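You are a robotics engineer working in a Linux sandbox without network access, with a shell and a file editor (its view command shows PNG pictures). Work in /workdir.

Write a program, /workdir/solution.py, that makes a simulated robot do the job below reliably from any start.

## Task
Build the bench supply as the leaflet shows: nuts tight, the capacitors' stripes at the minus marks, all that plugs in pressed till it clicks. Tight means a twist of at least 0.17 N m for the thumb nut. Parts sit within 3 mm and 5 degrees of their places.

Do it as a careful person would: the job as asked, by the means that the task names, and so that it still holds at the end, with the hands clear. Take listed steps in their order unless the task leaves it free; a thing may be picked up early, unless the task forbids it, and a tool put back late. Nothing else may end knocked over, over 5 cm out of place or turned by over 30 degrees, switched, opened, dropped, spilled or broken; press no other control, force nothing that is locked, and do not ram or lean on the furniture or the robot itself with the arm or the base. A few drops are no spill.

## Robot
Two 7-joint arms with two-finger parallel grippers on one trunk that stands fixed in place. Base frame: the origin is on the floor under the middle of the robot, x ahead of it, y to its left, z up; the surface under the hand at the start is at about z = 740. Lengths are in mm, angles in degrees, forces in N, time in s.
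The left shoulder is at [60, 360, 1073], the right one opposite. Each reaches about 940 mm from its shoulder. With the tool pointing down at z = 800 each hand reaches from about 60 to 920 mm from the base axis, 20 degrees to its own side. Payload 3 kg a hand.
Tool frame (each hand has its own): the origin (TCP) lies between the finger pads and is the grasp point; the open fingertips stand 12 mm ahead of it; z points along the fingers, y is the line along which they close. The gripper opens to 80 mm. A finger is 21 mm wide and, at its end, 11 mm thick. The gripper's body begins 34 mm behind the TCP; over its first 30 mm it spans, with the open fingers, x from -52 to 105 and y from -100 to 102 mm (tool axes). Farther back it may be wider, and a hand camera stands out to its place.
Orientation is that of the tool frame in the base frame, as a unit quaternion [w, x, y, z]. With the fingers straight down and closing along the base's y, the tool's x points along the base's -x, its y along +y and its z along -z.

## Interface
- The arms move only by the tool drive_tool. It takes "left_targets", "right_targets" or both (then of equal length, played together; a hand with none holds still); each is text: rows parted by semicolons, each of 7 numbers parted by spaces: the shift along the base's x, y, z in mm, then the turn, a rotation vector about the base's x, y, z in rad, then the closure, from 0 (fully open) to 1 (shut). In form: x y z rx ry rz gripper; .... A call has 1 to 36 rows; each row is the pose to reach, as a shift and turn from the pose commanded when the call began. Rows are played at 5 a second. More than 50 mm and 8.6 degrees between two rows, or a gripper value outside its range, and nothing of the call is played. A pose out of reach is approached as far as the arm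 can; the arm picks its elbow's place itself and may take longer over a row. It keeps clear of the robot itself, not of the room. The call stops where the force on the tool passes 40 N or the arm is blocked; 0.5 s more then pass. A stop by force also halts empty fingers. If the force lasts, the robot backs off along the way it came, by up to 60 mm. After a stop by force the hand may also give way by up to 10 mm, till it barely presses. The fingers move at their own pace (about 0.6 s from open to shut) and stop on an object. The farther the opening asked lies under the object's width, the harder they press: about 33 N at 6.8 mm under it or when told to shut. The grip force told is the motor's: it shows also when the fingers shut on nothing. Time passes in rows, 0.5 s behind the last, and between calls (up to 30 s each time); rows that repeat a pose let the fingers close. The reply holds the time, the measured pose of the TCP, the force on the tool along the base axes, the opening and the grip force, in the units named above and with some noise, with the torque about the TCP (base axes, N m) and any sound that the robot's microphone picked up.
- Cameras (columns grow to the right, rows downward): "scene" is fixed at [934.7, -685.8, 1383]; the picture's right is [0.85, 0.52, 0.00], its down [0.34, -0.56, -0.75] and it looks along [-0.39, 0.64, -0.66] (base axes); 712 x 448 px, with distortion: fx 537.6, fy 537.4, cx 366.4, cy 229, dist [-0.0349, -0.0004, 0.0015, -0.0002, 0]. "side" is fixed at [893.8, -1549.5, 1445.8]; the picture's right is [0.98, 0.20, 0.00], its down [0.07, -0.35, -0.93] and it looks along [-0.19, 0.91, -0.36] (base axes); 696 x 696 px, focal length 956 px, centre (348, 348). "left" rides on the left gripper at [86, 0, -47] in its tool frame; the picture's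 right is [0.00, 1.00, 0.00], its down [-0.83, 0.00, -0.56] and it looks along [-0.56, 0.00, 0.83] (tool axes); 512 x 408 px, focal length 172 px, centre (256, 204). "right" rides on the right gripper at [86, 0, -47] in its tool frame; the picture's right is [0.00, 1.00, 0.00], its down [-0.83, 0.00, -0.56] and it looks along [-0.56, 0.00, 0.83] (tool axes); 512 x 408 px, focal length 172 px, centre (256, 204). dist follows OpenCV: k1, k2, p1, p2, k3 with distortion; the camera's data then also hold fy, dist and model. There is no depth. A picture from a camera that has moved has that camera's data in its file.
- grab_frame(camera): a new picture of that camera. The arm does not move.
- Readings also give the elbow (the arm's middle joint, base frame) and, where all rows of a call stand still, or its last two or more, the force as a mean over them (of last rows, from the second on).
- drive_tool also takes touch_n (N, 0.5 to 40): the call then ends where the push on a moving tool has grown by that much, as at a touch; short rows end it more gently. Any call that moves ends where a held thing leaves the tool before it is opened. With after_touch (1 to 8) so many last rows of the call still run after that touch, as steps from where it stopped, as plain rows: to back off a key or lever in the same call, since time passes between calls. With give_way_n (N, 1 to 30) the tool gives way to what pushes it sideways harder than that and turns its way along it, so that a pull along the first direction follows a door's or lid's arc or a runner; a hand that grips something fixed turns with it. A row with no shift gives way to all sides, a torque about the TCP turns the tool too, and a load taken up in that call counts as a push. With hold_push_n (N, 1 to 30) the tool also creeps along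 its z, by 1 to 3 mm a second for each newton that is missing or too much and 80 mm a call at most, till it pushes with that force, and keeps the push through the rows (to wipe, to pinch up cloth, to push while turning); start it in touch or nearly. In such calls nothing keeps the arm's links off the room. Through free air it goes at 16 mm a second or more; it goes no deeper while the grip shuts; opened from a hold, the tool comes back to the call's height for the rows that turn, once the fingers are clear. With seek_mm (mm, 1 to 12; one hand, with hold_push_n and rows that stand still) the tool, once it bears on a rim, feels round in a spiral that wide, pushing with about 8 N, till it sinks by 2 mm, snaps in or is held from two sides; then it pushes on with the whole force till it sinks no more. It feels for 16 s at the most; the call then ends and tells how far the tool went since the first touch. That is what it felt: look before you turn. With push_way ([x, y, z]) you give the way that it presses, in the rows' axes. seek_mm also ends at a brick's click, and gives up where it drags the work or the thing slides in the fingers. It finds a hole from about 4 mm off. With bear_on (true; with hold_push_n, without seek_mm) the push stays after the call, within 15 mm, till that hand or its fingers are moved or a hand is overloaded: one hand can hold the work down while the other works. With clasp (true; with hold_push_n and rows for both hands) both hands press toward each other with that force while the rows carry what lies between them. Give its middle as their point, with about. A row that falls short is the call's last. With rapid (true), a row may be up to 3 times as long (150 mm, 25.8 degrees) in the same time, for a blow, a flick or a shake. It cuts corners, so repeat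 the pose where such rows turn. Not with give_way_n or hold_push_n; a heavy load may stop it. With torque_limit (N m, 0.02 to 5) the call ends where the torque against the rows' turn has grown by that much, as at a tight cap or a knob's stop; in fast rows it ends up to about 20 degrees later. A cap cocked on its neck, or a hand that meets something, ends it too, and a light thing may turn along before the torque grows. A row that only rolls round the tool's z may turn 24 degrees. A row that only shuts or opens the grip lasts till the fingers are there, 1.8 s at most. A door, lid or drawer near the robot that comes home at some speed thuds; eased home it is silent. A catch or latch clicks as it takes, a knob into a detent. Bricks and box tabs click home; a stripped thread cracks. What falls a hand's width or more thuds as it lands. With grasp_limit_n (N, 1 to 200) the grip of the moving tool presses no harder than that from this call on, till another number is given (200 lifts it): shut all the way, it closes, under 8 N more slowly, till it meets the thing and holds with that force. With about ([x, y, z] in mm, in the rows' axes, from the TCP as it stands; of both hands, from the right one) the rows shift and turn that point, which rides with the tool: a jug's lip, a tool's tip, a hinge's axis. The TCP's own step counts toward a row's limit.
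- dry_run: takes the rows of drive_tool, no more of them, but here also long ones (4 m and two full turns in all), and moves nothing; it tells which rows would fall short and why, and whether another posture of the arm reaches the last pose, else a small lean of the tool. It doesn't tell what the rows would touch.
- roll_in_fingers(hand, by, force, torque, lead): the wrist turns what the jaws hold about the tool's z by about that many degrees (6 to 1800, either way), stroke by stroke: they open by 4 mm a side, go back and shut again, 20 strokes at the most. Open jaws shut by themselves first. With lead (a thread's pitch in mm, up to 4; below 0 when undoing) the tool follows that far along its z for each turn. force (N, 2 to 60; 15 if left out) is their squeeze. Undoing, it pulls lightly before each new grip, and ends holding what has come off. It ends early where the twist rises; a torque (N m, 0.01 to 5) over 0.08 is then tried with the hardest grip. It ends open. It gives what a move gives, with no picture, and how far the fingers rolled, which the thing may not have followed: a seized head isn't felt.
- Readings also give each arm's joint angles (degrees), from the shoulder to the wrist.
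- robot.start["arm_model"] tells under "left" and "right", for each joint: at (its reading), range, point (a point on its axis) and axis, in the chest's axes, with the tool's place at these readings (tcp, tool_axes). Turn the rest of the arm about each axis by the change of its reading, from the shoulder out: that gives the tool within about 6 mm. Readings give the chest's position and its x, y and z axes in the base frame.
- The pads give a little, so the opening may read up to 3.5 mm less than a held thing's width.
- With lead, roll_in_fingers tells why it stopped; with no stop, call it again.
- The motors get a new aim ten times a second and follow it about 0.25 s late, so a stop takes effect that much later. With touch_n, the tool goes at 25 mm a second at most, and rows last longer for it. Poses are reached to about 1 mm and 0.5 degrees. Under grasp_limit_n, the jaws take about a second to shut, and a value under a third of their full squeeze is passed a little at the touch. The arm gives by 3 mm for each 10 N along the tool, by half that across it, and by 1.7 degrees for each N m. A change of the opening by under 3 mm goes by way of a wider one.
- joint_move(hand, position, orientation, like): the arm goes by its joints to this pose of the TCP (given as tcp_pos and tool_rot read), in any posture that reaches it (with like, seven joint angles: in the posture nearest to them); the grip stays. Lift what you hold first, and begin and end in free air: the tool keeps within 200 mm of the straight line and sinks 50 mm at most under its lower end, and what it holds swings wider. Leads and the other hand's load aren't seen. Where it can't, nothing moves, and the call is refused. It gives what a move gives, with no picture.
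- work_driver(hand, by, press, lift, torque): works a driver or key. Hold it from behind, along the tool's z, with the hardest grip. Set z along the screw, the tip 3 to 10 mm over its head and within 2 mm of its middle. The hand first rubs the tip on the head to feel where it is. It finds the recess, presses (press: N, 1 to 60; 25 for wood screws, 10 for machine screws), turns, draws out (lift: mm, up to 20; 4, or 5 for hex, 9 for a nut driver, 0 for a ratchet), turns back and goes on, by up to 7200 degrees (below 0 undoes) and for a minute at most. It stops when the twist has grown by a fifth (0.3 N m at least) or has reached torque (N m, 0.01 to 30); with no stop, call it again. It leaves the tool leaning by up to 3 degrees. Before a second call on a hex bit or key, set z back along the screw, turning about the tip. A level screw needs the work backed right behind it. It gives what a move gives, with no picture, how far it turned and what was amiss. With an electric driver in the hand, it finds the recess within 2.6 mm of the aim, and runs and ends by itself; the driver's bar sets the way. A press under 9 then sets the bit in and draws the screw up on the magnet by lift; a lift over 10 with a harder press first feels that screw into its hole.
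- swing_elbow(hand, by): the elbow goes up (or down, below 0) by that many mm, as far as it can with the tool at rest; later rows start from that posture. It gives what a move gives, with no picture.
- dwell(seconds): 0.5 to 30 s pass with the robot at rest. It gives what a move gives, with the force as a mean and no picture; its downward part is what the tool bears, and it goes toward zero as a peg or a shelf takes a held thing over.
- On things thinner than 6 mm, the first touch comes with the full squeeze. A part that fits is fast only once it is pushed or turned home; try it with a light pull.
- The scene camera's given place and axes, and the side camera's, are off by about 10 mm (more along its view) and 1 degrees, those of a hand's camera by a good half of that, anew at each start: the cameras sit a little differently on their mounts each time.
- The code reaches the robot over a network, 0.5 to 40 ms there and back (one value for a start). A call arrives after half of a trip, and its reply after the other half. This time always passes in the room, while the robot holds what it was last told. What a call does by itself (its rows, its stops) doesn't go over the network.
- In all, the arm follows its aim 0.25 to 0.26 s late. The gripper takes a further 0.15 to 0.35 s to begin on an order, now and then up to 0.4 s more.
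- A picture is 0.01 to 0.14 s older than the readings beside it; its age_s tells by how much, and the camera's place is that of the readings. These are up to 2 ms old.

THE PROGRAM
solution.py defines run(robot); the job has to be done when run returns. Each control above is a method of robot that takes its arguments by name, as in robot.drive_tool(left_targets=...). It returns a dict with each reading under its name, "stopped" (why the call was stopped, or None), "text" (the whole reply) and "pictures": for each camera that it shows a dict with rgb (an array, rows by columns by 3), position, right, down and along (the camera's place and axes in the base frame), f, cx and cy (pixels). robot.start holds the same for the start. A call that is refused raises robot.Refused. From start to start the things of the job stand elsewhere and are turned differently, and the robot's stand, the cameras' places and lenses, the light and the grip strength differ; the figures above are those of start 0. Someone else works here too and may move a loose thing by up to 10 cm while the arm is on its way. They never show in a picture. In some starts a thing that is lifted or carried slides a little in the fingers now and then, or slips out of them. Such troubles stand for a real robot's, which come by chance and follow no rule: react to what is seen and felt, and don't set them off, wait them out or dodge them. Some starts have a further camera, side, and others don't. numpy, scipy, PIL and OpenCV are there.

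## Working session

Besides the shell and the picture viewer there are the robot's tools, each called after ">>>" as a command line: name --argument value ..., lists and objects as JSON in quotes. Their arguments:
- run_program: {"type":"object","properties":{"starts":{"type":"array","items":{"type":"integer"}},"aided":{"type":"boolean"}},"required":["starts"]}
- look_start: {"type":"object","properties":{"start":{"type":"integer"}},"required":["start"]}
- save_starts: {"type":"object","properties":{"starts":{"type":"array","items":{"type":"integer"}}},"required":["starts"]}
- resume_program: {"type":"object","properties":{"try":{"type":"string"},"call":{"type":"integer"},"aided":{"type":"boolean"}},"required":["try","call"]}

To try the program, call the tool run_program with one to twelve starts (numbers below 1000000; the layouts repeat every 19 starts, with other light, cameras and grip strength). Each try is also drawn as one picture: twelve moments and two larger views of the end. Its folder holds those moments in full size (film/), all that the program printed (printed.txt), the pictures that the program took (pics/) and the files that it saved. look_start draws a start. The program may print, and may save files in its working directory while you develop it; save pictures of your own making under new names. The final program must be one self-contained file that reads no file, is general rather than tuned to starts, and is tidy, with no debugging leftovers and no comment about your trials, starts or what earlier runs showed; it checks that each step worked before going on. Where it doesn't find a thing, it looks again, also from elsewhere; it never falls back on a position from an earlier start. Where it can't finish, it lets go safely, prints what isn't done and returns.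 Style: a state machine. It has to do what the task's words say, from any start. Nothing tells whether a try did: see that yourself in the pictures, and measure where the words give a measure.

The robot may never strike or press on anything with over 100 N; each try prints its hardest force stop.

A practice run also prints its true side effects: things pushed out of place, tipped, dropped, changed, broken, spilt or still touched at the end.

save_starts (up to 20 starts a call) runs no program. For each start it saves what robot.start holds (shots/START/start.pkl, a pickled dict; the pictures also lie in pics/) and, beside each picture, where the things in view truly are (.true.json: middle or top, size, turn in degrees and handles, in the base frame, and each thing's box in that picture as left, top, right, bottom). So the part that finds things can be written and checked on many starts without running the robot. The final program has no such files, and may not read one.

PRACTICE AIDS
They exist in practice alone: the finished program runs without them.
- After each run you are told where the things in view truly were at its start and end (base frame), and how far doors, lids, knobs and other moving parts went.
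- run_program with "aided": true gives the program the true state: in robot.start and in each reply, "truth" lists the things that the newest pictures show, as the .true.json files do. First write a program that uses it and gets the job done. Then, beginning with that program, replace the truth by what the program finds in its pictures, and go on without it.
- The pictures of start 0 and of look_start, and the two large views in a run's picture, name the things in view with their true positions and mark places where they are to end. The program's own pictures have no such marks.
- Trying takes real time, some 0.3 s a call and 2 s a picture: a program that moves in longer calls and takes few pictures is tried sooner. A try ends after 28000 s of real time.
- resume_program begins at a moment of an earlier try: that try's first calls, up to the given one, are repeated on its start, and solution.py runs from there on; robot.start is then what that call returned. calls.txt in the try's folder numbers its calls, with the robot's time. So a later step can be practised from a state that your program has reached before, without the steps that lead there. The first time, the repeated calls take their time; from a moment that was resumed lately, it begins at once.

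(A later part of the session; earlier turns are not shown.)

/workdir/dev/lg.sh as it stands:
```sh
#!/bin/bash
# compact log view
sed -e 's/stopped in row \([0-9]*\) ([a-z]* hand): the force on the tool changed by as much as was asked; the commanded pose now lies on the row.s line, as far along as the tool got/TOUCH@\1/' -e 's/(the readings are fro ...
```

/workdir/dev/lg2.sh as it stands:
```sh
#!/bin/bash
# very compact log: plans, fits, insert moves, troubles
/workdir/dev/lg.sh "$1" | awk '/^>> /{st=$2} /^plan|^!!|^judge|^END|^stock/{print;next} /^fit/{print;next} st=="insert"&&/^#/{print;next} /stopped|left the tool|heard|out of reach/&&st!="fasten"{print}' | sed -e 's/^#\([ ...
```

```bash
cd /workdir && dev/lg2.sh runs/019_start6/log.txt 150 | sed -n '1,400p' | awk '/^plan capa/{f=1} f' | cut -c1-175
```

```text
plan capacitor PLUG right score 0.97 ease 1.00/1.00 tip 15 w 21.8 skew 0.0 lean 0 yaw 145->144 open 34/34 cpu 3 [731.8 -285.9 11.0 | yaw -44.9 tilt 0.
judge pick capacitor [0.1 0. 0. ] 0.0 0.50
hold capacitor [-1.8 -0.2 0. ] [-0. -0. 0.] 0.58
hold capacitor [-0.2 -0.1 2.5] [-0. 2.4 0. ] 0.64
base chassis [0.8 -0.3 0. ] [0. 0. -0.1] 0.83
base board [-0.7 -0.7 0. ] [0. 0. -0.1] 0.84
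#297 {t4} F[0.0, -0.3, -0.7] op 21.1 err [1.2 -0.5 13.9] [-0.3 -0. -0.3]
#298 {t4} F[0.3, -0.9, -0.6] op 21.1 err [1.2 0.4 11.7] [0.4 -0.3 0.2]
#299 {t4} F[3.6, -0.5, 1.8] op 21.1 err [1.4 0.2 9.5] [0.3 -0.1 0.2]
#300 {t4} F[1.2, 0.0, 1.1] op 21.1 TOUCH@3 err [1. 0.3 8.7] [0.3 -0.1 0.3]
#301 {t8} F[3.0, 0.1, -1.8] op 21.1 TOUCH@6 err [0.8 0.3 7.6] [0.2 0.1 -0.1]
#302 {p10, seek_mm: 4} F[0.7, 0.8, -1.0] op 21.1  [-0.4, 0.7, -3.3] / heard: snap /  it sank and bears again, or is held from two sides err [0. 0.4 3.
judge check capacitor [0.1 0.2 0. ] 0.0 0.51
plan capacitor PLUG right score 0.72 ease 0.96/1.00 tip 24 w 21.8 skew 0.0 lean 17 yaw 125->124 open 34/34 cpu 10 [770.0 -324.1 11.0 | yaw -44.9 tilt 
judge pick capacitor [-0. -0.3 0. ] 0.0 0.62
hold capacitor [0.9 -0.3 0. ] [0. -0. 0.] 0.61
hold capacitor [1. -0.1 -0.9] [0. -0.7 0.5] 0.75
base chassis [-0.2 -0.1 0. ] [0. 0. -0.3] 0.79
base board [0.7 -0.1 0. ] [0. 0. 0.3] 0.90
#315 {t4} F[0.1, 0.0, -0.1] op 20.6 err [-0.7 0.4 15. ] [-0.1 0. -0. ]
#316 {t4} F[0.3, 1.2, -0.3] op 20.6 err [1.2 0. 11.2] [-0.1 0. -0. ]
#317 {t4} F[0.9, -0.6, -0.6] op 20.6 err [-0.2 -0.3 9.1] [0.3 0.3 0. ]
#318 {t4} F[0.2, 0.7, -0.7] op 20.6 TOUCH@5 err [-0.3 0. 5.1] [0.3 0.3 0. ]
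#319 {t8} F[0.1, 1.2, -2.4] op 20.6 TOUCH@6 err [-0.4 0.3 3.1] [0.4 0.2 0. ]
#320 {t13} F[1.4, 3.4, -0.1] op 20.6 heard: snap / TOUCH@10 err [-0.2 0.3 -0.1] [0.2 0.1 0.1]
judge check capacitor [0.2 -0.6 0. ] 0.0 0.59
plan relay PLUG right score 0.95 ease 1.00/1.00 tip 5 w 25.6 skew 0.0 lean 0 yaw -45->-46 open 38/38 cpu 0 [750.1 -191.2 32.0 | yaw -44.9 tilt 0.0]
judge pick relay [0.1 0.2 0. ] 0.3 0.45
hold relay [1.4 -0. 0. ] [0. -0. -0.] 1.00
hold relay [-0.8 -0. -0.2] [0. 0.5 0.2] 1.00
base chassis [0.5 -0.1 0. ] [0. 0. 0.3] 0.92
base board [0.6 -0.2 0. ] [0. 0. -0.3] 0.58
#333 {t4} F[0.5, -0.3, 0.3] op 25.3 err [0.1 0.9 15.2] [0.1 0. -0.2]
#334 {t4} F[0.6, -0.6, -0.1] op 25.3 err [0.5 -0.3 10.6] [0.1 0. -0.2]
#335 {t4} F[-1.0, -0.3, 1.3] op 25.3 err [-0.2 -0.5 7.9] [-0.3 -0.2 -0.2]
#336 {t4} F[1.6, -0.6, -2.5] op 25.3 TOUCH@6 err [-0.1 0.7 4.4] [-0.3 -0.2 0.3]
#337 {t8} F[-0.5, -1.2, 0.2] op 25.3 TOUCH@6 err [-0.1 0.7 4.3] [-0.3 -0.2 0.3]
#338 {p10, seek_mm: 4} F[1.8, 2.1, -1.0] op 25.3  [-0.1, -0.3, -4.3] / heard: snap /  it sank and bears again, or is held from two sides err [-0.2 0.5
judge check relay [-1.8 0.8 0. ] 0.4 0.44
plan rectifier PLUG right score 0.98 ease 1.00/1.00 tip 3 w 21.4 skew 0.0 lean 0 yaw -45->-46 open 33/33 cpu 0 [693.5 -248.1 11.0 | yaw -44.9 tilt 0.0
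judge pick rectifier [-0.8 0.1 0. ] -0.4 0.44
hold rectifier [0.3 0. 0. ] [0. -0. 0.] 0.81
hold rectifier [-2.9 0. 1.3] [0. -0.4 -0. ] 0.95
base chassis [0.1 0.3 0. ] [0. 0. -0.1] 0.83
base board [-1.3 0. 0. ] [0. 0. -0.] 0.88
#351 {t4} F[-0.4, -0.3, 0.5] op 20.9 err [-0.8 1.4 16.1] [0.2 -0.3 0.1]
#352 {t4} F[-0.5, 0.5, -0.8] op 20.9 err [0.8 0.3 10.5] [0. 0.3 -0.4]
#353 {t4} F[0.4, -0.1, -0.7] op 20.9 err [-0.5 -0.5 9.1] [-0.4 -0.2 0.1]
#354 {t4} F[-2.3, 1.1, -1.3] op 20.9 heard: snap / TOUCH@7 err [-0.6 -0.1 0.3] [0. -0.1 0.1]
judge check rectifier [-0.8 -0.1 0. ] -0.7 0.34
plan fuse carrier PLUG right score 0.91 ease 1.00/1.00 tip 2.5 w 16.4 skew 0.0 lean 10 yaw -46->-46 open 28/28 cpu 3 [786.1 -227.3 32.0 | yaw -45.8 ti
judge pick fuse carrier [0.1 0.2 0. ] 0.0 0.31
hold fuse carrier [0.6 0.1 0. ] [0. 0. -0.] 0.84
hold fuse carrier [-0.9 0.2 0.6] [-0. 1.8 -0. ] 0.88
base chassis [0.3 -0.1 0. ] [0. 0. 0.1] 0.82
#367 {t4} F[0.8, 0.5, 0.6] op 15.6 err [1.1 0.8 34.6] [0.1 0.2 -0.5]
#368 {t4} F[-0.1, 0.7, -0.3] op 15.6 err [-0.9 -0.1 30.8] [0.1 0.2 -0. ]
#369 {t4} F[0.4, 0.3, 0.0] op 15.6 err [0.3 0.5 28.7] [-0.3 -0.1 0.1]
#370 {t4} F[1.1, 1.4, -3.1] op 15.6 TOUCH@13 err [0.2 0.1 9.4] [-0.2 -0. 0.1]
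#371 {t8} F[-0.1, 0.7, -1.3] op 15.6 TOUCH@6 err [0. 0.2 8.8] [-0.2 -0. 0.1]
#372 {t13} F[0.7, 0.9, 0.5] op 15.6 heard: snap / TOUCH@14 err [0.3 0.2 0.1] [-0.1 -0.1 0.1]
judge check fuse carrier [-0.3 -0. 0. ] 0.0 0.48
plan heat sink PLUG right score 0.97 ease 1.00/1.00 tip 24 w 49.8 skew 0.0 lean 0 yaw -45->-46 open 62/62 cpu 0 [823.6 -264.8 32.0 | yaw -45.0 tilt 0.
judge pick heat sink [0. -0.2 0. ] -0.0 0.66
hold heat sink [-0.1 -0.2 0. ] [0. 0. 0.] 0.88
hold heat sink [-0.1 -0.2 -0.2] [0. -0.2 -0.1] 0.89
base chassis [-0.3 -0. 0. ] [0. 0. 0.1] 0.74
#385 {t4} F[-0.1, 0.3, -0.4] op 49.5 err [0.4 0.1 14.9] [-0. 0.1 0.2]
#386 {t4} F[-0.5, 0.2, -0.9] op 49.5 err [0.4 0.2 11.1] [-0. 0.1 -0.2]
#387 {t4} F[-0.1, -0.8, -0.6] op 49.5 err [0.4 0.1 8.7] [-0. 0.1 -0.2]
#388 {t4} F[3.8, 0.4, -1.8] op 49.5 heard: snap / TOUCH@7 err [-0.3 -0.5 0.3] [-0.1 -0.3 0.3]
judge check heat sink [-0.2 -0.2 0. ] 0.5 0.58
plan fan STACK right score 0.75 ease 0.92/1.00 tip 24 w 41 skew 0.0 lean -17 yaw 127->135 open 53/53 cpu 1 [866.1 -320.7 0.0 | yaw -52.9 tilt 0.0]
judge pick fan [-0.1 -0.2 0. ] -0.9 0.77
hold fan [0.7 -0.6 0. ] [-0. 0. 0.] 0.70
hold fan [-1.6 0.3 0.6] [-0. 0.6 -1.9] 0.75
base chassis [-0.5 -0.1 0. ] [0. 0. -0.2] 0.91
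#401 {t4} F[0.4, 0.4, -0.4] op 39.9 err [-0.4 0.4 20.9] [0.1 -0.1 -0.1]
#402 {t4} F[0.3, 0.2, -0.4] op 39.9 err [-0.3 0.2 16.8] [0.2 0.1 -0.1]
#403 {t4} F[0.5, -0.3, -0.7] op 39.9 err [-0.3 0.3 14.8] [0.1 0.1 0.4]
#404 {t4} F[0.3, 0.2, 1.4] op 39.9 TOUCH@5 err [1. -0.6 12. ] [0.1 0.1 0.4]
#405 {t8} F[-0.2, -0.2, 0.7] op 39.9 TOUCH@6 err [0.4 -0.8 11.9] [-0.1 0. 0.3]
#406 {p10, seek_mm: 4} F[-0.3, -1.2, 1.0] op 39.9  [-1.5, 2.1, -12.8] /  it sank and bears again, or is held from two sides err [-1.6 0.1 -0.8] [-0.3 
judge check fan [-0.7 -0.1 0. ] 0.4 0.84
plan panel PLUG right score 0.95 ease 1.00/1.00 tip 34 w 19 skew 0.0 lean 0 yaw 45->-46 open 31/31 cpu 0 [718.6 15.9 0.0 | yaw 45.1 tilt 0.0]
judge pick panel [0.4 0.5 0. ] -0.0 0.69
hold panel [-0.4 -0.1 0. ] [0. 0. -0.2] 0.77
hold panel [0.5 0.1 -0.3] [0. -0.2 0.1] 0.79
base chassis [0.3 -0.2 0. ] [0. 0. 0.2] 0.84
#419 {t4} F[0.1, 0.9, 0.5] op 18.0 err [0.3 0.3 15.7] [0. 0.3 -0.2]
#420 {t4} F[-0.9, -0.4, -0.5] op 18.0 err [0. -0. 11.1] [0.1 0.2 0.2]
#421 {t4} F[-0.5, 0.5, 0.2] op 18.0 err [0.2 0.3 10.9] [-0.1 -0.3 -0.2]
#422 {t4} F[-0.3, -1.1, -1.3] op 18.0 heard: snap / TOUCH@9 err [-0.1 0. -0.4] [0.5 0.1 -0.2]
#423 F[-0.3, 0.5, -0.2] op 31.0 heard: pop
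#428 {t4} F[0.3, 0.7, 0.1] op 0.0 heard: snap / TOUCH@9
judge check panel [-0.2 -0.1 0. ] 0.2 0.55
plan meter CLIP right score 0.91 ease 1.00/1.00 tip 18.5 w 42.7 skew 0.0 lean 10 yaw 44->44 open 55/55 cpu 0 [813.8 -164.1 0.0 | yaw -45.7 tilt 0.0]
judge pick meter [0.2 -0.5 0. ] 0.1 0.90
hold meter [0.6 -0.2 0. ] [0. 0. 0.] 0.56
hold meter [-0.2 -0.3 -0.1] [-0. -0.2 1. ] 0.65
base chassis [-0.1 -0. 0. ] [0. 0. -0.2] 0.87
base panel [-0. -0.8 0. ] [0. 0. 0.3] 0.91
#439 {t4} F[1.5, -0.3, -0.2] op 42.7 err [-0.2 -0.8 24.1] [0.1 -0.1 0.1]
#440 {t4} F[-0.1, 0.3, -0.1] op 42.7 err [-0.2 0.8 20.1] [0.1 -0.1 0.1]
#441 {t4} F[-0.6, 0.1, 0.1] op 42.7 err [0.3 -0.6 17.6] [-0.1 0.5 -0.5]
#442 {t4} F[1.7, 1.8, 0.6] op 42.7 TOUCH@5 err [0.1 -0. 15.7] [0.2 -0.1 -0. ]
#443 {t8} F[4.0, 3.6, 0.9] op 42.7 err [0. 0.4 3.5] [-0.1 0.2 0.1]
#449 {t4} F[0.0, -0.1, 0.9] op 0.0 heard: snap / TOUCH@8
judge check meter [0.1 1.5 0. ] 0.2 0.81
plan red knob PLUG right score 0.74 ease 1.00/1.00 tip 3 w 20.2 skew 0.0 lean -31 yaw 204->60 open 32/32 cpu 3 [841.0 -51.4 0.0 | yaw -45.8 tilt 0.0]
judge pick red knob [0.6 1.5 0. ] 0.0 0.63
hold red knob [-0.1 -0.1 0. ] [0. 0. -0.] 0.50
hold red knob [5.4 -0. -4. ] [-0. -1.2 0. ] 0.87
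base chassis [0.2 0.3 0. ] [0. 0. -0.2] 0.65
base panel [-0.2 0.7 0. ] [0. 0. 0.2] 0.96
#460 {t4} F[-0.6, 0.0, 0.0] op 19.0 err [-0.7 0.2 18.4] [-0.1 -0.1 -0.3]
#461 {t4} F[-0.4, 0.4, -0.9] op 19.0 TOUCH@5 err [0.2 0.4 16.5] [-0.1 -0.1 -0.3]
#462 {t4} F[0.3, 0.2, 0.8] op 19.0 TOUCH@4 err [-0.1 0.1 16.5] [-0.2 -0. 0.1]
#463 {t4} F[-0.3, 0.5, 0.2] op 19.0 TOUCH@3 err [0.4 -0.5 16.4] [-0.2 -0.1 0.3]
#464 {t8} F[0.2, 0.3, 0.9] op 19.0 TOUCH@5 err [0.6 -0.8 16.4] [-0.2 -0.1 0.3]
#465 {p10, seek_mm: 4} F[0.6, -0.2, -0.1] op 19.0  [-1.9, -4.8, -10.5] / heard: snap /  it sank and bears again, or is held from two sides err [1.4 4.
#466 {t13} F[-0.3, -0.6, 0.2] op 19.0 TOUCH@6 err [1.4 4.6 5.9] [-0.4 0.4 0.1]
#467 {t19} F[0.5, -0.9, 0.3] op 19.0 TOUCH@8 err [1.4 4.6 6. ] [-0.5 0.4 -0. ]
!! TROUBLE insert Trouble(the red knob did not go in)
#468 F[-0.3, -0.3, -0.2] op 19.0 heard: pop
hold red knob [-0.3 -0.2 0. ] [-0. -0. -0.] 0.66
hold red knob [0.5 -0.2 0.2] [0. 0.6 0.2] 0.69
base chassis [0.4 0.1 0. ] [0. 0. 0.1] 0.79
base panel [-0.2 0. 0. ] [0. 0. -0.] 0.89
#471 {t4} F[0.5, 0.7, -0.9] op 19.0 err [-0.2 0.4 17.5] [-0.3 0.3 0. ]
#472 {t4} F[0.4, -0.3, 1.2] op 19.0 TOUCH@3 err [-0.1 0.5 16.5] [0.2 -0.2 0.1]
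#473 {t4} F[-0.2, -0.4, -0.1] op 19.0 TOUCH@3 err [-0.2 0.5 16.6] [0.2 -0.2 0.1]
#474 {t4} F[1.1, 0.2, 1.4] op 19.0 TOUCH@4 err [-0. 0.3 16.5] [0.2 -0.2 0.1]
#475 {t8} F[0.1, 0.6, -0.1] op 19.0 TOUCH@5 err [-0.3 0. 16.5] [0.2 -0.2 0.1]
#476 {p10, seek_mm: 4} F[0.4, -0.5, 1.1] op 19.0  [-2.9, -4.1, -10.6] / heard: snap /  it sank and bears again, or is held from two sides err [1.6 4.5
#477 {t13} F[-0.5, -0.1, 0.7] op 19.0 TOUCH@5 err [1.6 4.5 5.4] [-0.7 0.2 0.1]
#478 {t19} F[0.1, -0.8, -0.4] op 19.0 TOUCH@8 err [1.8 4.5 5.3] [-0.8 -0. 0.2]
!! TROUBLE insert Trouble(the red knob did not go in)
#479 F[2.7, 2.9, -3.4] op 19.0 heard: pop
hold red knob [0.2 -0.1 0. ] [0. 0. -0.] 0.63
hold red knob [0.3 -0.1 -0. ] [-0. 2. 0.] 0.70
base chassis [-0.2 -0. 0. ] [0. 0. -0.1] 0.67
base panel [2.5 -0.6 0. ] [0. 0. 0.1] 0.78
#482 {t4} F[0.0, -0.5, -1.0] op 19.0 err [-0.6 -0.6 18. ] [-0.4 -0.3 -0.4]
#483 {t4} F[0.3, -0.7, -0.9] op 19.0 TOUCH@5 err [-0.3 -0. 17.6] [-0. -0.3 0.2]
#484 {t4} F[0.1, -1.6, -0.1] op 19.0 TOUCH@4 err [0.5 0.4 16.6] [-0.1 -0.3 -0. ]
#485 {t4} F[-0.7, -1.6, 0.1] op 19.0 TOUCH@4 err [0.1 0.6 16.2] [0. 0.1 -0. ]
#486 {t8} F[-0.8, 0.0, 0.0] op 19.0 TOUCH@5 err [0. 0.7 15.3] [0. 0.1 0.1]
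#487 {p10, seek_mm: 4} F[-0.1, -0.5, 0.3] op 19.0  [2.4, 1.6, -8.1] /  it sank and bears again, or is held from two sides err [-2. -2.6 5.5] [-0.3 -0.
#488 {t13} F[-0.1, -0.3, 0.2] op 19.0 TOUCH@7 err [-1.9 -2.8 5.5] [-0.3 -0.2 -0.1]
#489 {t19} F[-0.9, -0.2, 0.4] op 19.0 TOUCH@8 err [-2.8 -3.3 5.4] [-0.3 -0.2 -0.1]
!! TROUBLE insert Trouble(the red knob did not go in)
hold red knob [0.4 0. 0. ] [-0. 0. -0.] 0.76
hold red knob [-0.2 -0. -0.2] [-0. 0.3 -0.1] 0.73
base chassis [0.2 0.4 0. ] [0. 0. -0.] 0.72
base panel [1.7 1.2 0. ] [0. 0. 0.2] 0.61
#493 {t4} F[0.6, 0.1, -2.1] op 19.0 err [-0.9 0.2 17.7] [0.1 -0.1 -0.2]
#494 {t4} F[-0.3, -0.6, -1.3] op 19.0 err [0.1 0.3 14.2] [-0.3 0.4 0.2]
#495 {t4} F[0.0, -0.4, -0.2] op 19.0 TOUCH@3 err [-0. -0.5 13.5] [-0.1 -0.1 0.3]
#496 {t4} F[-0.5, 0.5, 0.7] op 19.0 TOUCH@4 err [0.4 -0. 13.5] [-0.1 -0.1 0.3]
#497 {t8} F[-0.3, -0.1, 0.2] op 19.0 TOUCH@6 err [0.2 -0.2 13.5] [-0.1 -0.1 0.3]
#498 {p10, seek_mm: 4} F[-0.3, 0.1, 0.5] op 19.0  [1.2, 2.7, -8.0] /  it sank and bears again, or is held from two sides err [-0.4 -3.1 5.5] [-0.2 -0.
#499 {t13} F[-0.8, -0.6, 0.1] op 19.0 TOUCH@7 err [-0.6 -3.3 5.5] [-0.2 -0.1 0.1]
#500 {t19} F[0.3, 0.4, 0.3] op 19.0 TOUCH@9 err [-0.9 -3.6 5.3] [-0.2 -0.1 0.1]
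!! TROUBLE insert Trouble(the red knob did not go in)
#501 F[-2.0, 2.0, 1.0] op 0.2 heard: pop, pop /  the held thing left the tool
!! TROUBLE give_up Trouble(the arm was stopped on its way)
END 2 [snap, snap, snap, snap, snap, snap, snap, pop, snap, snap, snap, pop, snap, pop, pop, pop]
```

View /workdir/runs/019_start6/film.png

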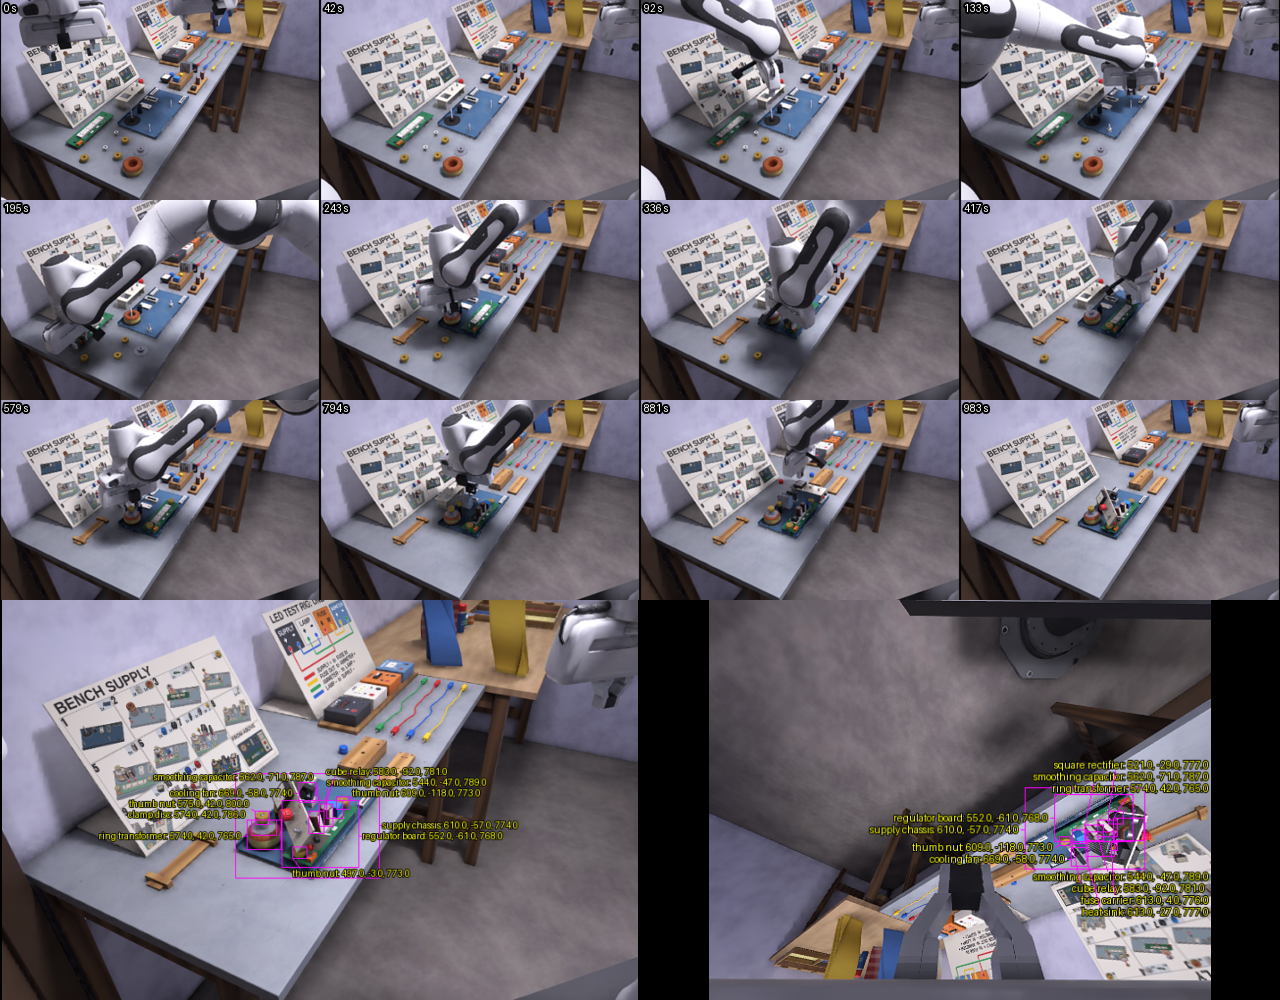

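```bash
cd /workdir && echo 9; dev/lg2.sh runs/019_start9/log.txt 150 | awk '/^plan pane/{f=1} f' | head -40; echo 11;  dev/lg2.sh runs/019_start11/log.txt 150 | awk '/^plan thum/{n++} n>=3' | cut -c1-250 | head -60
```

```text
9
plan panel PLUG right score 0.95 ease 1.00/1.00 tip 34 w 19 skew 0.0 lean 0 yaw 46->-50 open 31/31 cpu 0 [701.8 30.1 0.0 | yaw 46.2 tilt 0.0]
judge pick panel [0.4 0. 0. ] -0.3 0.76
hold panel [-0.7 0. 0. ] [-0. -0. -0.1] 0.81
hold panel [0.6 -0.1 0.2] [-0. 0.1 0.1] 0.85
base chassis [0.5 -0.7 0. ] [0. 0. -0.1] 0.72
#429 {t4} F[1.0, -0.3, -0.7] op 18.2 err [2.5 -0.4 16. ] [0.1 -0.2 -0.2]
#430 {t4} F[0.3, 0.3, -1.7] op 18.2 err [0.4 -0.9 11.4] [-0. 0.4 0.4]
#431 {t4} F[1.1, -0.7, -0.7] op 18.2 err [0.4 0.9 10.1] [-0.1 -0. -0.1]
#432 {t4} F[-0.6, -0.7, -1.0] op 18.2 TOUCH@5 err [0.3 1. 7.1] [-0.1 -0. -0.1]
#433 {t8} F[0.8, 0.8, 0.3] op 18.2 TOUCH@11 err [-0.2 0.7 0.1] [-0.2 -0.1 -0.1]
#434 {t13} F[1.0, 0.5, 0.1] op 18.2 TOUCH@8 err [-0.5 1. -0.1] [-0.2 -0.1 -0.1]
#435 {t19} F[0.9, 0.9, -1.3] op 18.2 TOUCH@10 err [0.3 1.2 -1.5] [-0.1 -0. -0.1]
!! TROUBLE insert Trouble(the panel did not go in)
hold panel [1.4 0.1 0. ] [-0. 0. -0.4] 0.74
hold panel [-0.2 0.3 -0.4] [0. 0.6 0.4] 0.75
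base chassis [-0.2 0.2 0. ] [0. 0. 0.] 0.85
#439 {t4} F[0.8, -0.2, -1.1] op 18.2 err [-1.7 1.5 15.1] [0. -0.1 -0.1]
#440 {t4} F[-0.5, -0.4, -1.4] op 18.2 err [1.4 0.2 12.4] [0. -0.1 0.4]
#441 {t4} F[0.5, -0.6, -0.8] op 18.2 err [-0.3 -0.4 10.6] [0. -0.1 -0.2]
#442 {t4} F[-0.1, 0.5, -0.2] op 18.2 TOUCH@6 err [-0.8 -0.9 6. ] [-0.1 0.2 0.3]
#443 {t8} F[0.4, 0.2, -0.8] op 18.2 TOUCH@6 err [0.2 -0.4 5.2] [0.1 0.4 -0.1]
#444 {p10, seek_mm: 4} F[-0.4, -0.4, 1.0] op 18.2  [5.2, -0.1, -3.2] /  it sank and bears again, or is held from two sides err [1.5 2.9 2.7] [-0.8 1.5
#445 {t13} F[-0.2, 0.0, -0.6] op 18.3 TOUCH@8 err [2. 2.6 2.4] [-0.8 1.5 -1.4]
#446 {t19} F[0.8, -0.9, 1.3] op 18.3 TOUCH@10 err [2.9 3.2 1.3] [-0.4 1.6 -1.2]
!! TROUBLE insert Trouble(the panel did not go in)
hold panel [0.4 1. 0. ] [-0. -0. -1.6] 0.22
hold panel [0.8 1. -0.1] [0. 2.3 0.4] 0.25
base chassis [-0.3 -0.2 0. ] [0. 0. -0.] 0.88
#450 {t4} F[-0.6, -0.9, -0.6] op 18.3 err [-2.1 1.5 16.5] [0. 0. -0.3]
#451 {t4} F[0.1, 0.5, -0.5] op 18.3 err [1. 0.1 11.7] [0.3 -0. 0.2]
#452 {t4} F[0.0, -0.1, -1.1] op 18.3 err [0.1 -0.9 9.3] [-0.1 0.1 -0.3]
#453 {t4} F[-0.5, -1.4, 0.4] op 18.3 TOUCH@4 err [-0. -0.8 8.9] [-0.1 0.1 -0.3]
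#454 {t8} F[0.0, 1.0, 1.2] op 18.3 TOUCH@6 err [0.6 -0.2 8.7] [-0. -0.2 0.1]
#455 {p10, seek_mm: 4} F[0.2, 0.0, 0.9] op 17.7  [-0.3, -3.5, -10.6] /  it sank and bears again, or is held from two sides err [2.3 -2.4 -2. ] [-0.1 -
#456 {t13} F[0.8, -0.1, 1.6] op 17.7 TOUCH@8 err [2.4 -2.5 -2.2] [-0.1 -0.6 -0.9]
#457 {t19} F[-1.2, 0.2, 1.2] op 18.1 TOUCH@10 err [2.2 -1.3 -2.4] [-0.3 -1. -1. ]
!! TROUBLE insert Trouble(the panel did not go in)
hold panel [0.1 -0.5 0. ] [0. -0. 0.3] 0.28
hold panel [-1.6 -0.3 0.5] [-0. -0.1 -0.4] 0.29
base chassis [0.1 0.4 0. ] [0. 0. -0.] 0.78
11
plan thumb nut SCREW right score 0.95 ease 1.00/1.00 tip 9.5 w 24 skew 0.0 lean 0 yaw 69->9 open 36/36 cpu 5 [421.9 151.2 0.0 | yaw -50.8 tilt 0.0]
judge pick thumb nut [0.4 0.8 0. ] 0.0 0.57
hold thumb nut [0.7 0.2 0. ] [0. 0. -0.] 0.67
hold thumb nut [2.6 0.3 -1.7] [-0. 1.6 0.1] 0.73
base chassis [-0.2 -0.1 0. ] [0. 0. -0.3] 0.90
#213 {t4} F[-0.4, -0.7, -1.0] op 21.3 err [-0.1 -0.3 24.4] [0.2 -0.1 -0. ]
#214 {t4} F[0.0, 0.2, -0.2] op 21.3 err [0.2 0.1 20.3] [-0.4 0.1 -0. ]
#215 {t4} F[0.0, -0.3, -0.2] op 21.3 err [0.1 0. 18.6] [0.2 -0.1 -0. ]
#216 {t4} F[-0.9, 1.5, -0.3] op 21.2 TOUCH@9 err [-0.2 -0.2 5.6] [0.2 -0.1 -0. ]
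judge check thumb nut [-0. -0.1 0. ] 0.0 0.77
plan thumb nut SCREW left score 0.91 ease 1.00/1.00 tip 9.5 w 24 skew 0.0 lean 10 yaw -51->-51 open 36/36 cpu 5 [553.8 89.8 0.0 | yaw -50.7 tilt 0.0]
judge pick thumb nut [-0.6 -0.4 0. ] 0.0 0.30
!! TROUBLE pick Trouble(the thumb nut is no longer where it was)
stock [(chassis, [600.5 -72.3 0.0 | yaw -51.0 tilt 0.0]), (panel, [712.2 23.7 0.0 | yaw 53.6 tilt 0.0]), (heat sink, [824.0 -265.0 32.0 | yaw -45.0 ti
plan thumb nut SCREW left score 0.99 ease 1.00/1.00 tip 9.5 w 24 skew 0.0 lean 0 yaw -61->-51 open 36/36 cpu 1 [552.2 91.5 0.0 | yaw -51.0 tilt 0.0]
judge pick thumb nut [0.6 -0.1 0. ] 0.0 0.25
!! TROUBLE pick Trouble(the thumb nut is no longer where it was)
stock [(chassis, [600.5 -72.3 0.0 | yaw -51.0 tilt 0.0]), (panel, [712.2 23.7 0.0 | yaw 53.6 tilt 0.0]), (heat sink, [824.0 -265.0 32.0 | yaw -45.0 ti
plan thumb nut SCREW left score 0.99 ease 1.00/1.00 tip 9.5 w 24 skew 0.0 lean 0 yaw -61->-51 open 36/36 cpu 1 [552.1 91.5 0.0 | yaw -51.0 tilt 0.0]
judge pick thumb nut [-0.2 0.3 0. ] 0.0 0.35
hold thumb nut [-1.2 0.2 0. ] [-0. -0. -0.] 0.42
hold thumb nut [-0.5 0.5 0.8] [0. 4.2 0. ] 0.53
base chassis [0.2 -1. 0. ] [0. 0. -0.] 0.80
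#314 {t4} F[-0.4, 0.0, -0.8] op 23.1 err [0.3 -0.9 24.4] [-0.2 0.3 -0.1]
#315 {t4} F[-0.3, -0.3, 0.0] op 21.5 err [-1.2 -0.4 20.6] [0.1 -0.2 -0.1]
#316 {t4} F[-0.1, -1.0, 0.0] op 21.5 err [-0.7 0.2 18.9] [-0.2 0.3 0.4]
#317 {t4} F[-0.1, 0.7, -0.7] op 21.5 TOUCH@4 err [-0.1 0.2 16.7] [-0.2 0.3 0.4]
#318 {t8} F[-0.4, 0.1, 0.0] op 21.5 TOUCH@4 err [-0.2 0.3 16.5] [-0.2 0.3 0.4]
#319 {p10, seek_mm: 4} F[-1.1, 0.5, 1.0] op 21.1  [-2.5, -0.8, -0.6] /  it sank and bears again, or is held from two sides err [-1. -1.6 15.4] [0. -0.
!! TROUBLE insert Trouble(the thumb nut did not go in)
hold thumb nut [1.2 -0.3 0. ] [-0. 0. -0.] 0.42
hold thumb nut [1.6 -0.2 -1.7] [-0. 2.1 -0.1] 0.40
base chassis [0.1 -0. 0. ] [0. 0. -0.1] 0.81
#323 {t4} F[-0.2, 0.0, -0.6] op 21.1 err [-0. -0.7 23.9] [-0. -0.3 -0.2]
#324 {t4} F[0.0, 1.3, -0.4] op 21.1 err [-0.8 0.5 21.2] [0.3 0.5 -0.2]
#325 {t4} F[0.1, 0.3, -0.4] op 21.1 err [-0.5 -0.3 19.8] [-0.2 0.3 -0.2]
#326 {t4} F[-0.9, 1.6, 0.3] op 21.1 TOUCH@4 err [0.8 -0.1 17.8] [0. 0. 0.1]
#327 {t8} F[-0.9, 0.4, 0.6] op 21.1 TOUCH@5 err [0.8 -0.1 17.8] [0. 0. 0.1]
#328 {p10, seek_mm: 4} F[-1.6, 0.3, 0.4] op 21.1  [-1.7, 0.3, -1.1] /  it sank and bears again, or is held from two sides err [-0.6 -0.8 16.6] [0.1 -0
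!! TROUBLE insert Trouble(the thumb nut did not go in)
END 12 []
```

```bash
cd /workdir && dev/lg2.sh runs/019_start11/log.txt 200 | grep -B8 -A3 "TROUBLE carry" | cut -c1-220 | head -30; echo 12; dev/lg2.sh runs/019_start12/log.txt 150 | awk '/^plan spac/{f=1} /^plan tran/{f=0} /^plan rect/{f=1} /^plan fuse/{f=0} /^plan pane/{f=1} f' | grep -v "^base ch" | grep -v 't4} F[^T]*err' | cut -c1-150
```

```text
#134 {t4} F[-0.4, 0.0, -1.1] op 22.1 err [-0.6 0.9 23.8] [0.2 -0.1 -0.4]
#135 {t4} F[0.1, 0.2, -1.2] op 22.1 err [-0.2 -0.4 20.9] [-0.2 -0.1 0.3]
#136 {t4} F[0.5, 0.3, -0.7] op 22.1 err [-0.1 0.4 18.2] [-0.3 0.4 0.1]
#137 {t4} F[0.3, -0.2, 0.0] op 22.1 TOUCH@9 err [-0.1 0.3 6.1] [0.3 0. 0.3]
judge check thumb nut [-0.1 1.1 0. ] 0.0 0.76
plan thumb nut SCREW right score 0.98 ease 1.00/1.00 tip 9.5 w 24 skew 0.0 lean 0 yaw 169->129 open 36/36 cpu 1 [540.9 114.6 0.0 | yaw -50.8 tilt 0.0]
judge pick thumb nut [-0.2 0.8 0. ] 0.0 0.80
#184 F[-0.1, -2.5, 1.3] op 0.0  the held thing left the tool
!! TROUBLE carry Trouble(the arm was stopped on its way)
stock [(chassis, [600.8 -72.4 0.0 | yaw -50.7 tilt 0.0]), (panel, [712.2 23.7 0.0 | yaw 53.6 tilt 0.0]), (heat sink, [824.0 -265.0 32.0 | yaw -45.0 tilt 0.0]), (relay, [750.5 -191.5 32.0 | yaw -45.0 t
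plan thumb nut SCREW right score 0.95 ease 1.00/1.00 tip 9.5 w 24 skew 0.0 lean 0 yaw 69->9 open 36/36 cpu 5 [421.9 151.2 0.0 | yaw -50.8 tilt 0.0]
judge pick thumb nut [0.4 0.8 0. ] 0.0 0.57
12
plan spacer STACK left score 0.99 ease 1.00/1.00 tip 3 w 14 skew 0.0 lean 0 yaw -118->-123 open 26/26 cpu 2 [527.8 121.8 0.0 | yaw -48.1 tilt 0.0]
judge pick spacer [-0.2 0.2 0. ] 0.0 0.75
hold spacer [0.9 -0.4 0. ] [0. -0. -0.] 0.58
hold spacer [-5.4 -0.4 4. ] [0. 2.7 0. ] 0.75
#51 {t4} F[0.0, -0.3, 0.9] op 12.6 TOUCH@5 err [-0.2 1.3 29.1] [0.2 0.3 -0.1]
#52 {t8} F[-0.8, 0.0, 0.3] op 12.6 TOUCH@5 err [-0.2 -0.4 29. ] [0.2 0.3 -0.1]
#53 {t13} F[-0.3, -0.5, 1.6] op 12.6 TOUCH@5 err [-0. 0. 29.] [0.2 0.4 -0.1]
#54 {t19} F[-1.3, -0.4, 0.8] op 12.5 TOUCH@10 err [0.6 -0. 24.8] [-0. -0.1 -0.2]
!! TROUBLE insert Trouble(the spacer did not go in)
hold spacer [0.4 -0. 0. ] [-0. -0. 0.] 0.26
hold spacer [-3.1 -0. -0.3] [-0. -6.8 0. ] 0.28
#61 {t4} F[-0.2, -0.2, -0.1] op 12.2 TOUCH@8 err [0.5 -0.8 24.9] [-0.5 -0.1 -0.1]
#62 {t8} F[0.1, -0.5, 0.5] op 12.2 TOUCH@5 err [0.5 -0.5 24.8] [-0.3 -0. -0.1]
#63 {t13} F[-0.8, 1.3, 1.0] op 12.2 TOUCH@5 err [0.2 0.4 25. ] [-0.3 -0. -0.1]
#64 {t19} F[0.3, -0.5, 1.4] op 12.2 TOUCH@7 err [0.1 1.6 25. ] [-0.3 -0. -0.1]
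!! TROUBLE insert Trouble(the spacer did not go in)
hold spacer [-0. -0. 0.] [-0. -0. -0.] 0.33
hold spacer [-5.6 -0.1 1.1] [-0. -7.8 0. ] 0.50
#71 {t4} F[0.4, -0.2, 0.2] op 12.2 TOUCH@9 err [0.5 -0.2 23.4] [-0.1 0.3 -0.1]
#72 {t8} F[0.2, 0.6, 0.4] op 12.2 TOUCH@5 err [0.4 -0.3 23.4] [-0.1 0.3 -0.1]
#73 {t13} F[0.2, 0.3, 1.0] op 12.2 TOUCH@6 err [0.3 -0.1 23.3] [-0.2 0. -0.2]
#74 {t19} F[0.4, 3.7, 1.8] op 12.2 TOUCH@27 err [-0.8 1. -5.9] [-0.1 0.2 -0.1]
judge check spacer [0.2 0.2 0. ] 0.0 0.16
plan spacer STACK left score 0.97 ease 1.00/1.00 tip 3 w 14 skew 0.0 lean 0 yaw -158->-228 open 26/26 cpu 1 [464.2 222.7 0.0 | yaw -48.1 tilt 0.0]
judge pick spacer [-0.3 0.2 0. ] 0.0 0.85
hold spacer [1.1 -0. 0. ] [-0. -0. 0.] 0.65
hold spacer [-2.7 -0.1 1.5] [0. 2.4 -0. ] 0.94
#90 {t4} F[0.2, 0.0, -0.1] op 12.1 TOUCH@6 err [0.1 -1.7 29.8] [-0.2 -0.2 0.2]
#91 {t8} F[-0.6, 2.1, 0.9] op 12.2 TOUCH@26 err [-0.5 -1.8 -1.4] [-0.2 -0.2 0.2]
judge check spacer [-0.1 0.3 0. ] 0.0 0.37
plan rectifier PLUG right score 0.96 ease 1.00/1.00 tip 3 w 21.4 skew 0.0 lean 0 yaw 45->132 open 33/33 cpu 0 [694.4 -248.8 11.0 | yaw -135.0 tilt 0.0
judge pick rectifier [-0.1 0.1 0. ] 2.0 0.27
!! TROUBLE pick Trouble(the rectifier is no longer where it was)
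stock [(chassis, [600.3 -53.3 0.0 | yaw -48.4 tilt 0.0]), (panel, [708.7 40.1 0.0 | yaw 52.2 tilt 0.0]), (heat sink, [823.6 -265.9 32.0 | yaw -45.1 ti
plan rectifier PLUG right score 0.97 ease 1.00/1.00 tip 3 w 21.4 skew 0.0 lean 0 yaw 136->132 open 33/33 cpu 0 [693.3 -248.7 11.0 | yaw -44.3 tilt 0.0
judge pick rectifier [1.1 0.7 0. ] 0.1 0.23
!! TROUBLE pick Trouble(the rectifier is no longer where it was)
stock [(chassis, [600.3 -53.3 0.0 | yaw -48.4 tilt 0.0]), (panel, [708.7 40.1 0.0 | yaw 52.2 tilt 0.0]), (heat sink, [823.6 -265.9 32.0 | yaw -45.1 ti
plan rectifier PLUG right score 0.97 ease 1.00/1.00 tip 3 w 21.4 skew 0.0 lean 0 yaw 136->132 open 33/33 cpu 0 [693.3 -248.7 11.0 | yaw -44.3 tilt 0.0
judge pick rectifier [1.3 0.6 0. ] 0.0 0.28
!! TROUBLE pick Trouble(the rectifier is no longer where it was)
stock [(chassis, [600.3 -53.3 0.0 | yaw -48.4 tilt 0.0]), (panel, [708.7 40.1 0.0 | yaw 52.2 tilt 0.0]), (heat sink, [823.6 -265.9 32.0 | yaw -45.1 ti
plan rectifier PLUG right score 0.97 ease 1.00/1.00 tip 3 w 21.4 skew 0.0 lean 0 yaw 136->132 open 33/33 cpu 0 [693.5 -248.5 11.0 | yaw -44.3 tilt 0.0
judge pick rectifier [0.5 0.2 0. ] 0.4 0.40
hold rectifier [0.1 -0. 0. ] [-0. -0. -0.] 0.57
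hold rectifier [-2.4 -0. 1.3] [0. -0.1 -0.2] 0.76
base board [0. 0. 0.] [0. 0. -0.] 0.93
#435 {t4} F[0.2, -0.2, 0.0] op 20.7 TOUCH@6 err [-0.4 0.3 4.2] [-0.4 -0.2 0.3]
#436 {t8} F[0.0, 2.8, 0.8] op 20.7 TOUCH@6 err [-1.1 0.1 3.7] [-0.4 -0.2 0.3]
#437 {t13} F[-1.8, 3.6, 1.6] op 20.7 heard: snap / TOUCH@9 err [-2.1 0.2 -1.6] [0.1 0.3 0.4]
judge check rectifier [0.3 -0.4 0. ] -0.7 0.38
plan panel PLUG right score 0.96 ease 1.00/1.00 tip 34 w 19 skew 0.0 lean 0 yaw 52->-48 open 31/31 cpu 0 [708.7 40.1 0.0 | yaw 52.2 tilt 0.0]
judge pick panel [-0.5 -0.2 0. ] 0.2 0.61
hold panel [1.7 -0.3 0. ] [0. 0. 0.5] 0.60
hold panel [-0.6 -0.5 -1.1] [0. -0.2 -0.4] 0.84
#525 {t4} F[-0.2, -0.1, 0.6] op 17.8 TOUCH@5 err [-0.8 0.7 7. ] [0. 0.3 -0.1]
#526 {t8} F[5.7, 2.2, -1.8] op 17.8 TOUCH@8 err [-0.6 1.5 1.5] [0.5 0.1 -0. ]
#527 {t13} F[3.3, 1.9, -0.3] op 17.8 TOUCH@10 err [0.3 1.6 -1. ] [0.9 -0.1 0.4]
#528 {t19} F[0.7, -0.2, 1.3] op 17.8 TOUCH@9 err [0.2 1.7 -0.7] [0.5 -0. -0. ]
!! TROUBLE insert Trouble(the panel did not go in)
hold panel [0.5 0.3 0. ] [0. -0. -0.3] 0.41
hold panel [0.1 -0.1 1. ] [0. 1.5 0.2] 0.44
#535 {t4} F[3.7, -0.2, -0.2] op 17.8 TOUCH@9 err [0.1 0.8 -0.3] [0.3 0.1 -0.1]
#536 {t8} F[0.6, -0.2, 0.9] op 17.8 TOUCH@6 err [0.2 1. -0.3] [0.2 0.1 -0.1]
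#537 {t13} F[0.6, 0.8, -0.1] op 17.8 TOUCH@8 err [0.7 0.9 -0.4] [0.3 0.1 0.1]
#538 {t19} F[0.3, -0.1, 0.0] op 17.8 TOUCH@9 err [1.1 1.1 -0.1] [0.1 0. -0.1]
!! TROUBLE insert Trouble(the panel did not go in)
hold panel [-0.6 -0.4 0. ] [-0. 0. 0.1] 0.50
hold panel [1.2 -0.7 -0.9] [-0. -0.3 -0. ] 0.82
#545 {t4} F[-0.4, -1.4, -0.8] op 17.8 TOUCH@5 err [-0.5 0.7 6.6] [0. 0.5 0. ]
#546 {t8} F[-1.2, -0.9, 1.3] op 17.8 heard: snap / TOUCH@9 err [0.6 0.4 -0.6] [0.4 0.2 0. ]
judge check panel [0.2 0.3 0. ] -0.3 0.64
plan meter CLIP right score 0.91 ease 1.00/1.00 tip 18.5 w 42.7 skew 0.0 lean 10 yaw 62->42 open 55/55 cpu 0 [806.0 -123.0 0.0 | yaw -28.3 tilt 0.0]
judge pick meter [0.2 -0. 0. ] 0.2 0.85
hold meter [1.5 -0.6 0. ] [-0. -0. -0.] 0.60
hold meter [1.1 -0.5 -1. ] [-0. 1.5 -1.1] 0.73
base panel [0. -0.4 0. ] [0. 0. -0.4] 0.93
#568 {t4} F[-1.3, -0.8, 1.2] op 0.0 heard: snap / TOUCH@7
judge check meter [-0.1 0. 0. ] -0.3 0.83
plan red knob PLUG right score 0.83 ease 1.00/1.00 tip 3 w 20.2 skew 0.0 lean -17 yaw 182->56 open 32/32 cpu 2 [854.2 -178.2 0.0 | yaw -48.1 tilt 0.0]
judge pick red knob [-0.6 0.4 0. ] 0.0 0.41
hold red knob [-0.6 -0.4 0. ] [0. 0. 0.] 0.97
hold red knob [0.2 -0.2 0.5] [0. 0.5 0.1] 0.97
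base panel [-0.2 0.6 0. ] [0. 0. 0.1] 0.90
#582 {t4} F[0.2, 1.0, -0.4] op 19.2 heard: snap / TOUCH@9 err [0.3 1. -0.4] [0.2 -0. 0.1]
judge check red knob [0.3 0.3 0. ] 0.0 0.77
plan blue knob PLUG right score -0.30 ease 0.21/1.00 tip 8 w 20.2 skew 0.0 lean -45 yaw 212->191 open 32/32 cpu 5 [912.8 -126.5 0.0 | yaw -48.1 tilt 0
judge pick blue knob [0.6 -1.4 0. ] 0.0 0.37
hold blue knob [-0.4 -0.3 0. ] [-0. -0. -0.] 0.76
hold blue knob [-7.5 0.5 5.1] [-0. -2.1 0.3] 0.82
base panel [-0.2 0.2 0. ] [0. 0. 0.] 1.00
#599 {t8} F[-1.8, -1.0, 1.6] op 18.7 TOUCH@9 err [-0.6 0.7 8.9] [-1.3 -0.1 0.1]
#600 {p10, seek_mm: 4} F[-1.0, -0.2, 0.1] op 18.9  [-0.7, -0.4, -4.1] err [-0.7 -0.1 4.5] [-1.3 -0.1 0.1]
#601 {t13} F[-0.3, -0.5, -0.7] op 18.9 err [-0.7 -0.1 4.5] [-1.3 -0.1 0.1]
#602 {t19} F[-7.0, -3.9, 7.3] op 18.9 err [-1. -0.1 -0.8] [-1.5 -0.3 -0.3]
!! TROUBLE insert Trouble(the blue knob did not go in)
#603 F[-0.1, -0.4, 0.4] op 18.9 heard: pop
hold blue knob [-0.1 -0.2 0. ] [-0. -0. -0.] 0.69
hold blue knob [-8.5 1.1 3. ] [-0. -8.8 -1.2] 1.00
base panel [-0. 0.5 0. ] [0. 0. 0.1] 0.98
#610 {t8} F[-0.1, -0.1, -1.1] op 19.0 err [-0.4 -1.4 23.1] [-8. 0.2 0.3]
#611 {p10, seek_mm: 4} F[0.3, 0.4, -0.4] op 19.1 err [-0.4 -1.4 19. ] [-8. 0.2 0.3]
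!! TROUBLE insert Trouble(the blue knob did not go in)
!! TROUBLE carry Trouble(the arm was stopped on its way)
!! TROUBLE carry Trouble(the arm was stopped on its way)
!! TROUBLE give_up Trouble(the arm was stopped on its way)
END 1 [snap, snap, snap, snap, snap, snap, pop, snap, snap, snap, snap, pop]
```

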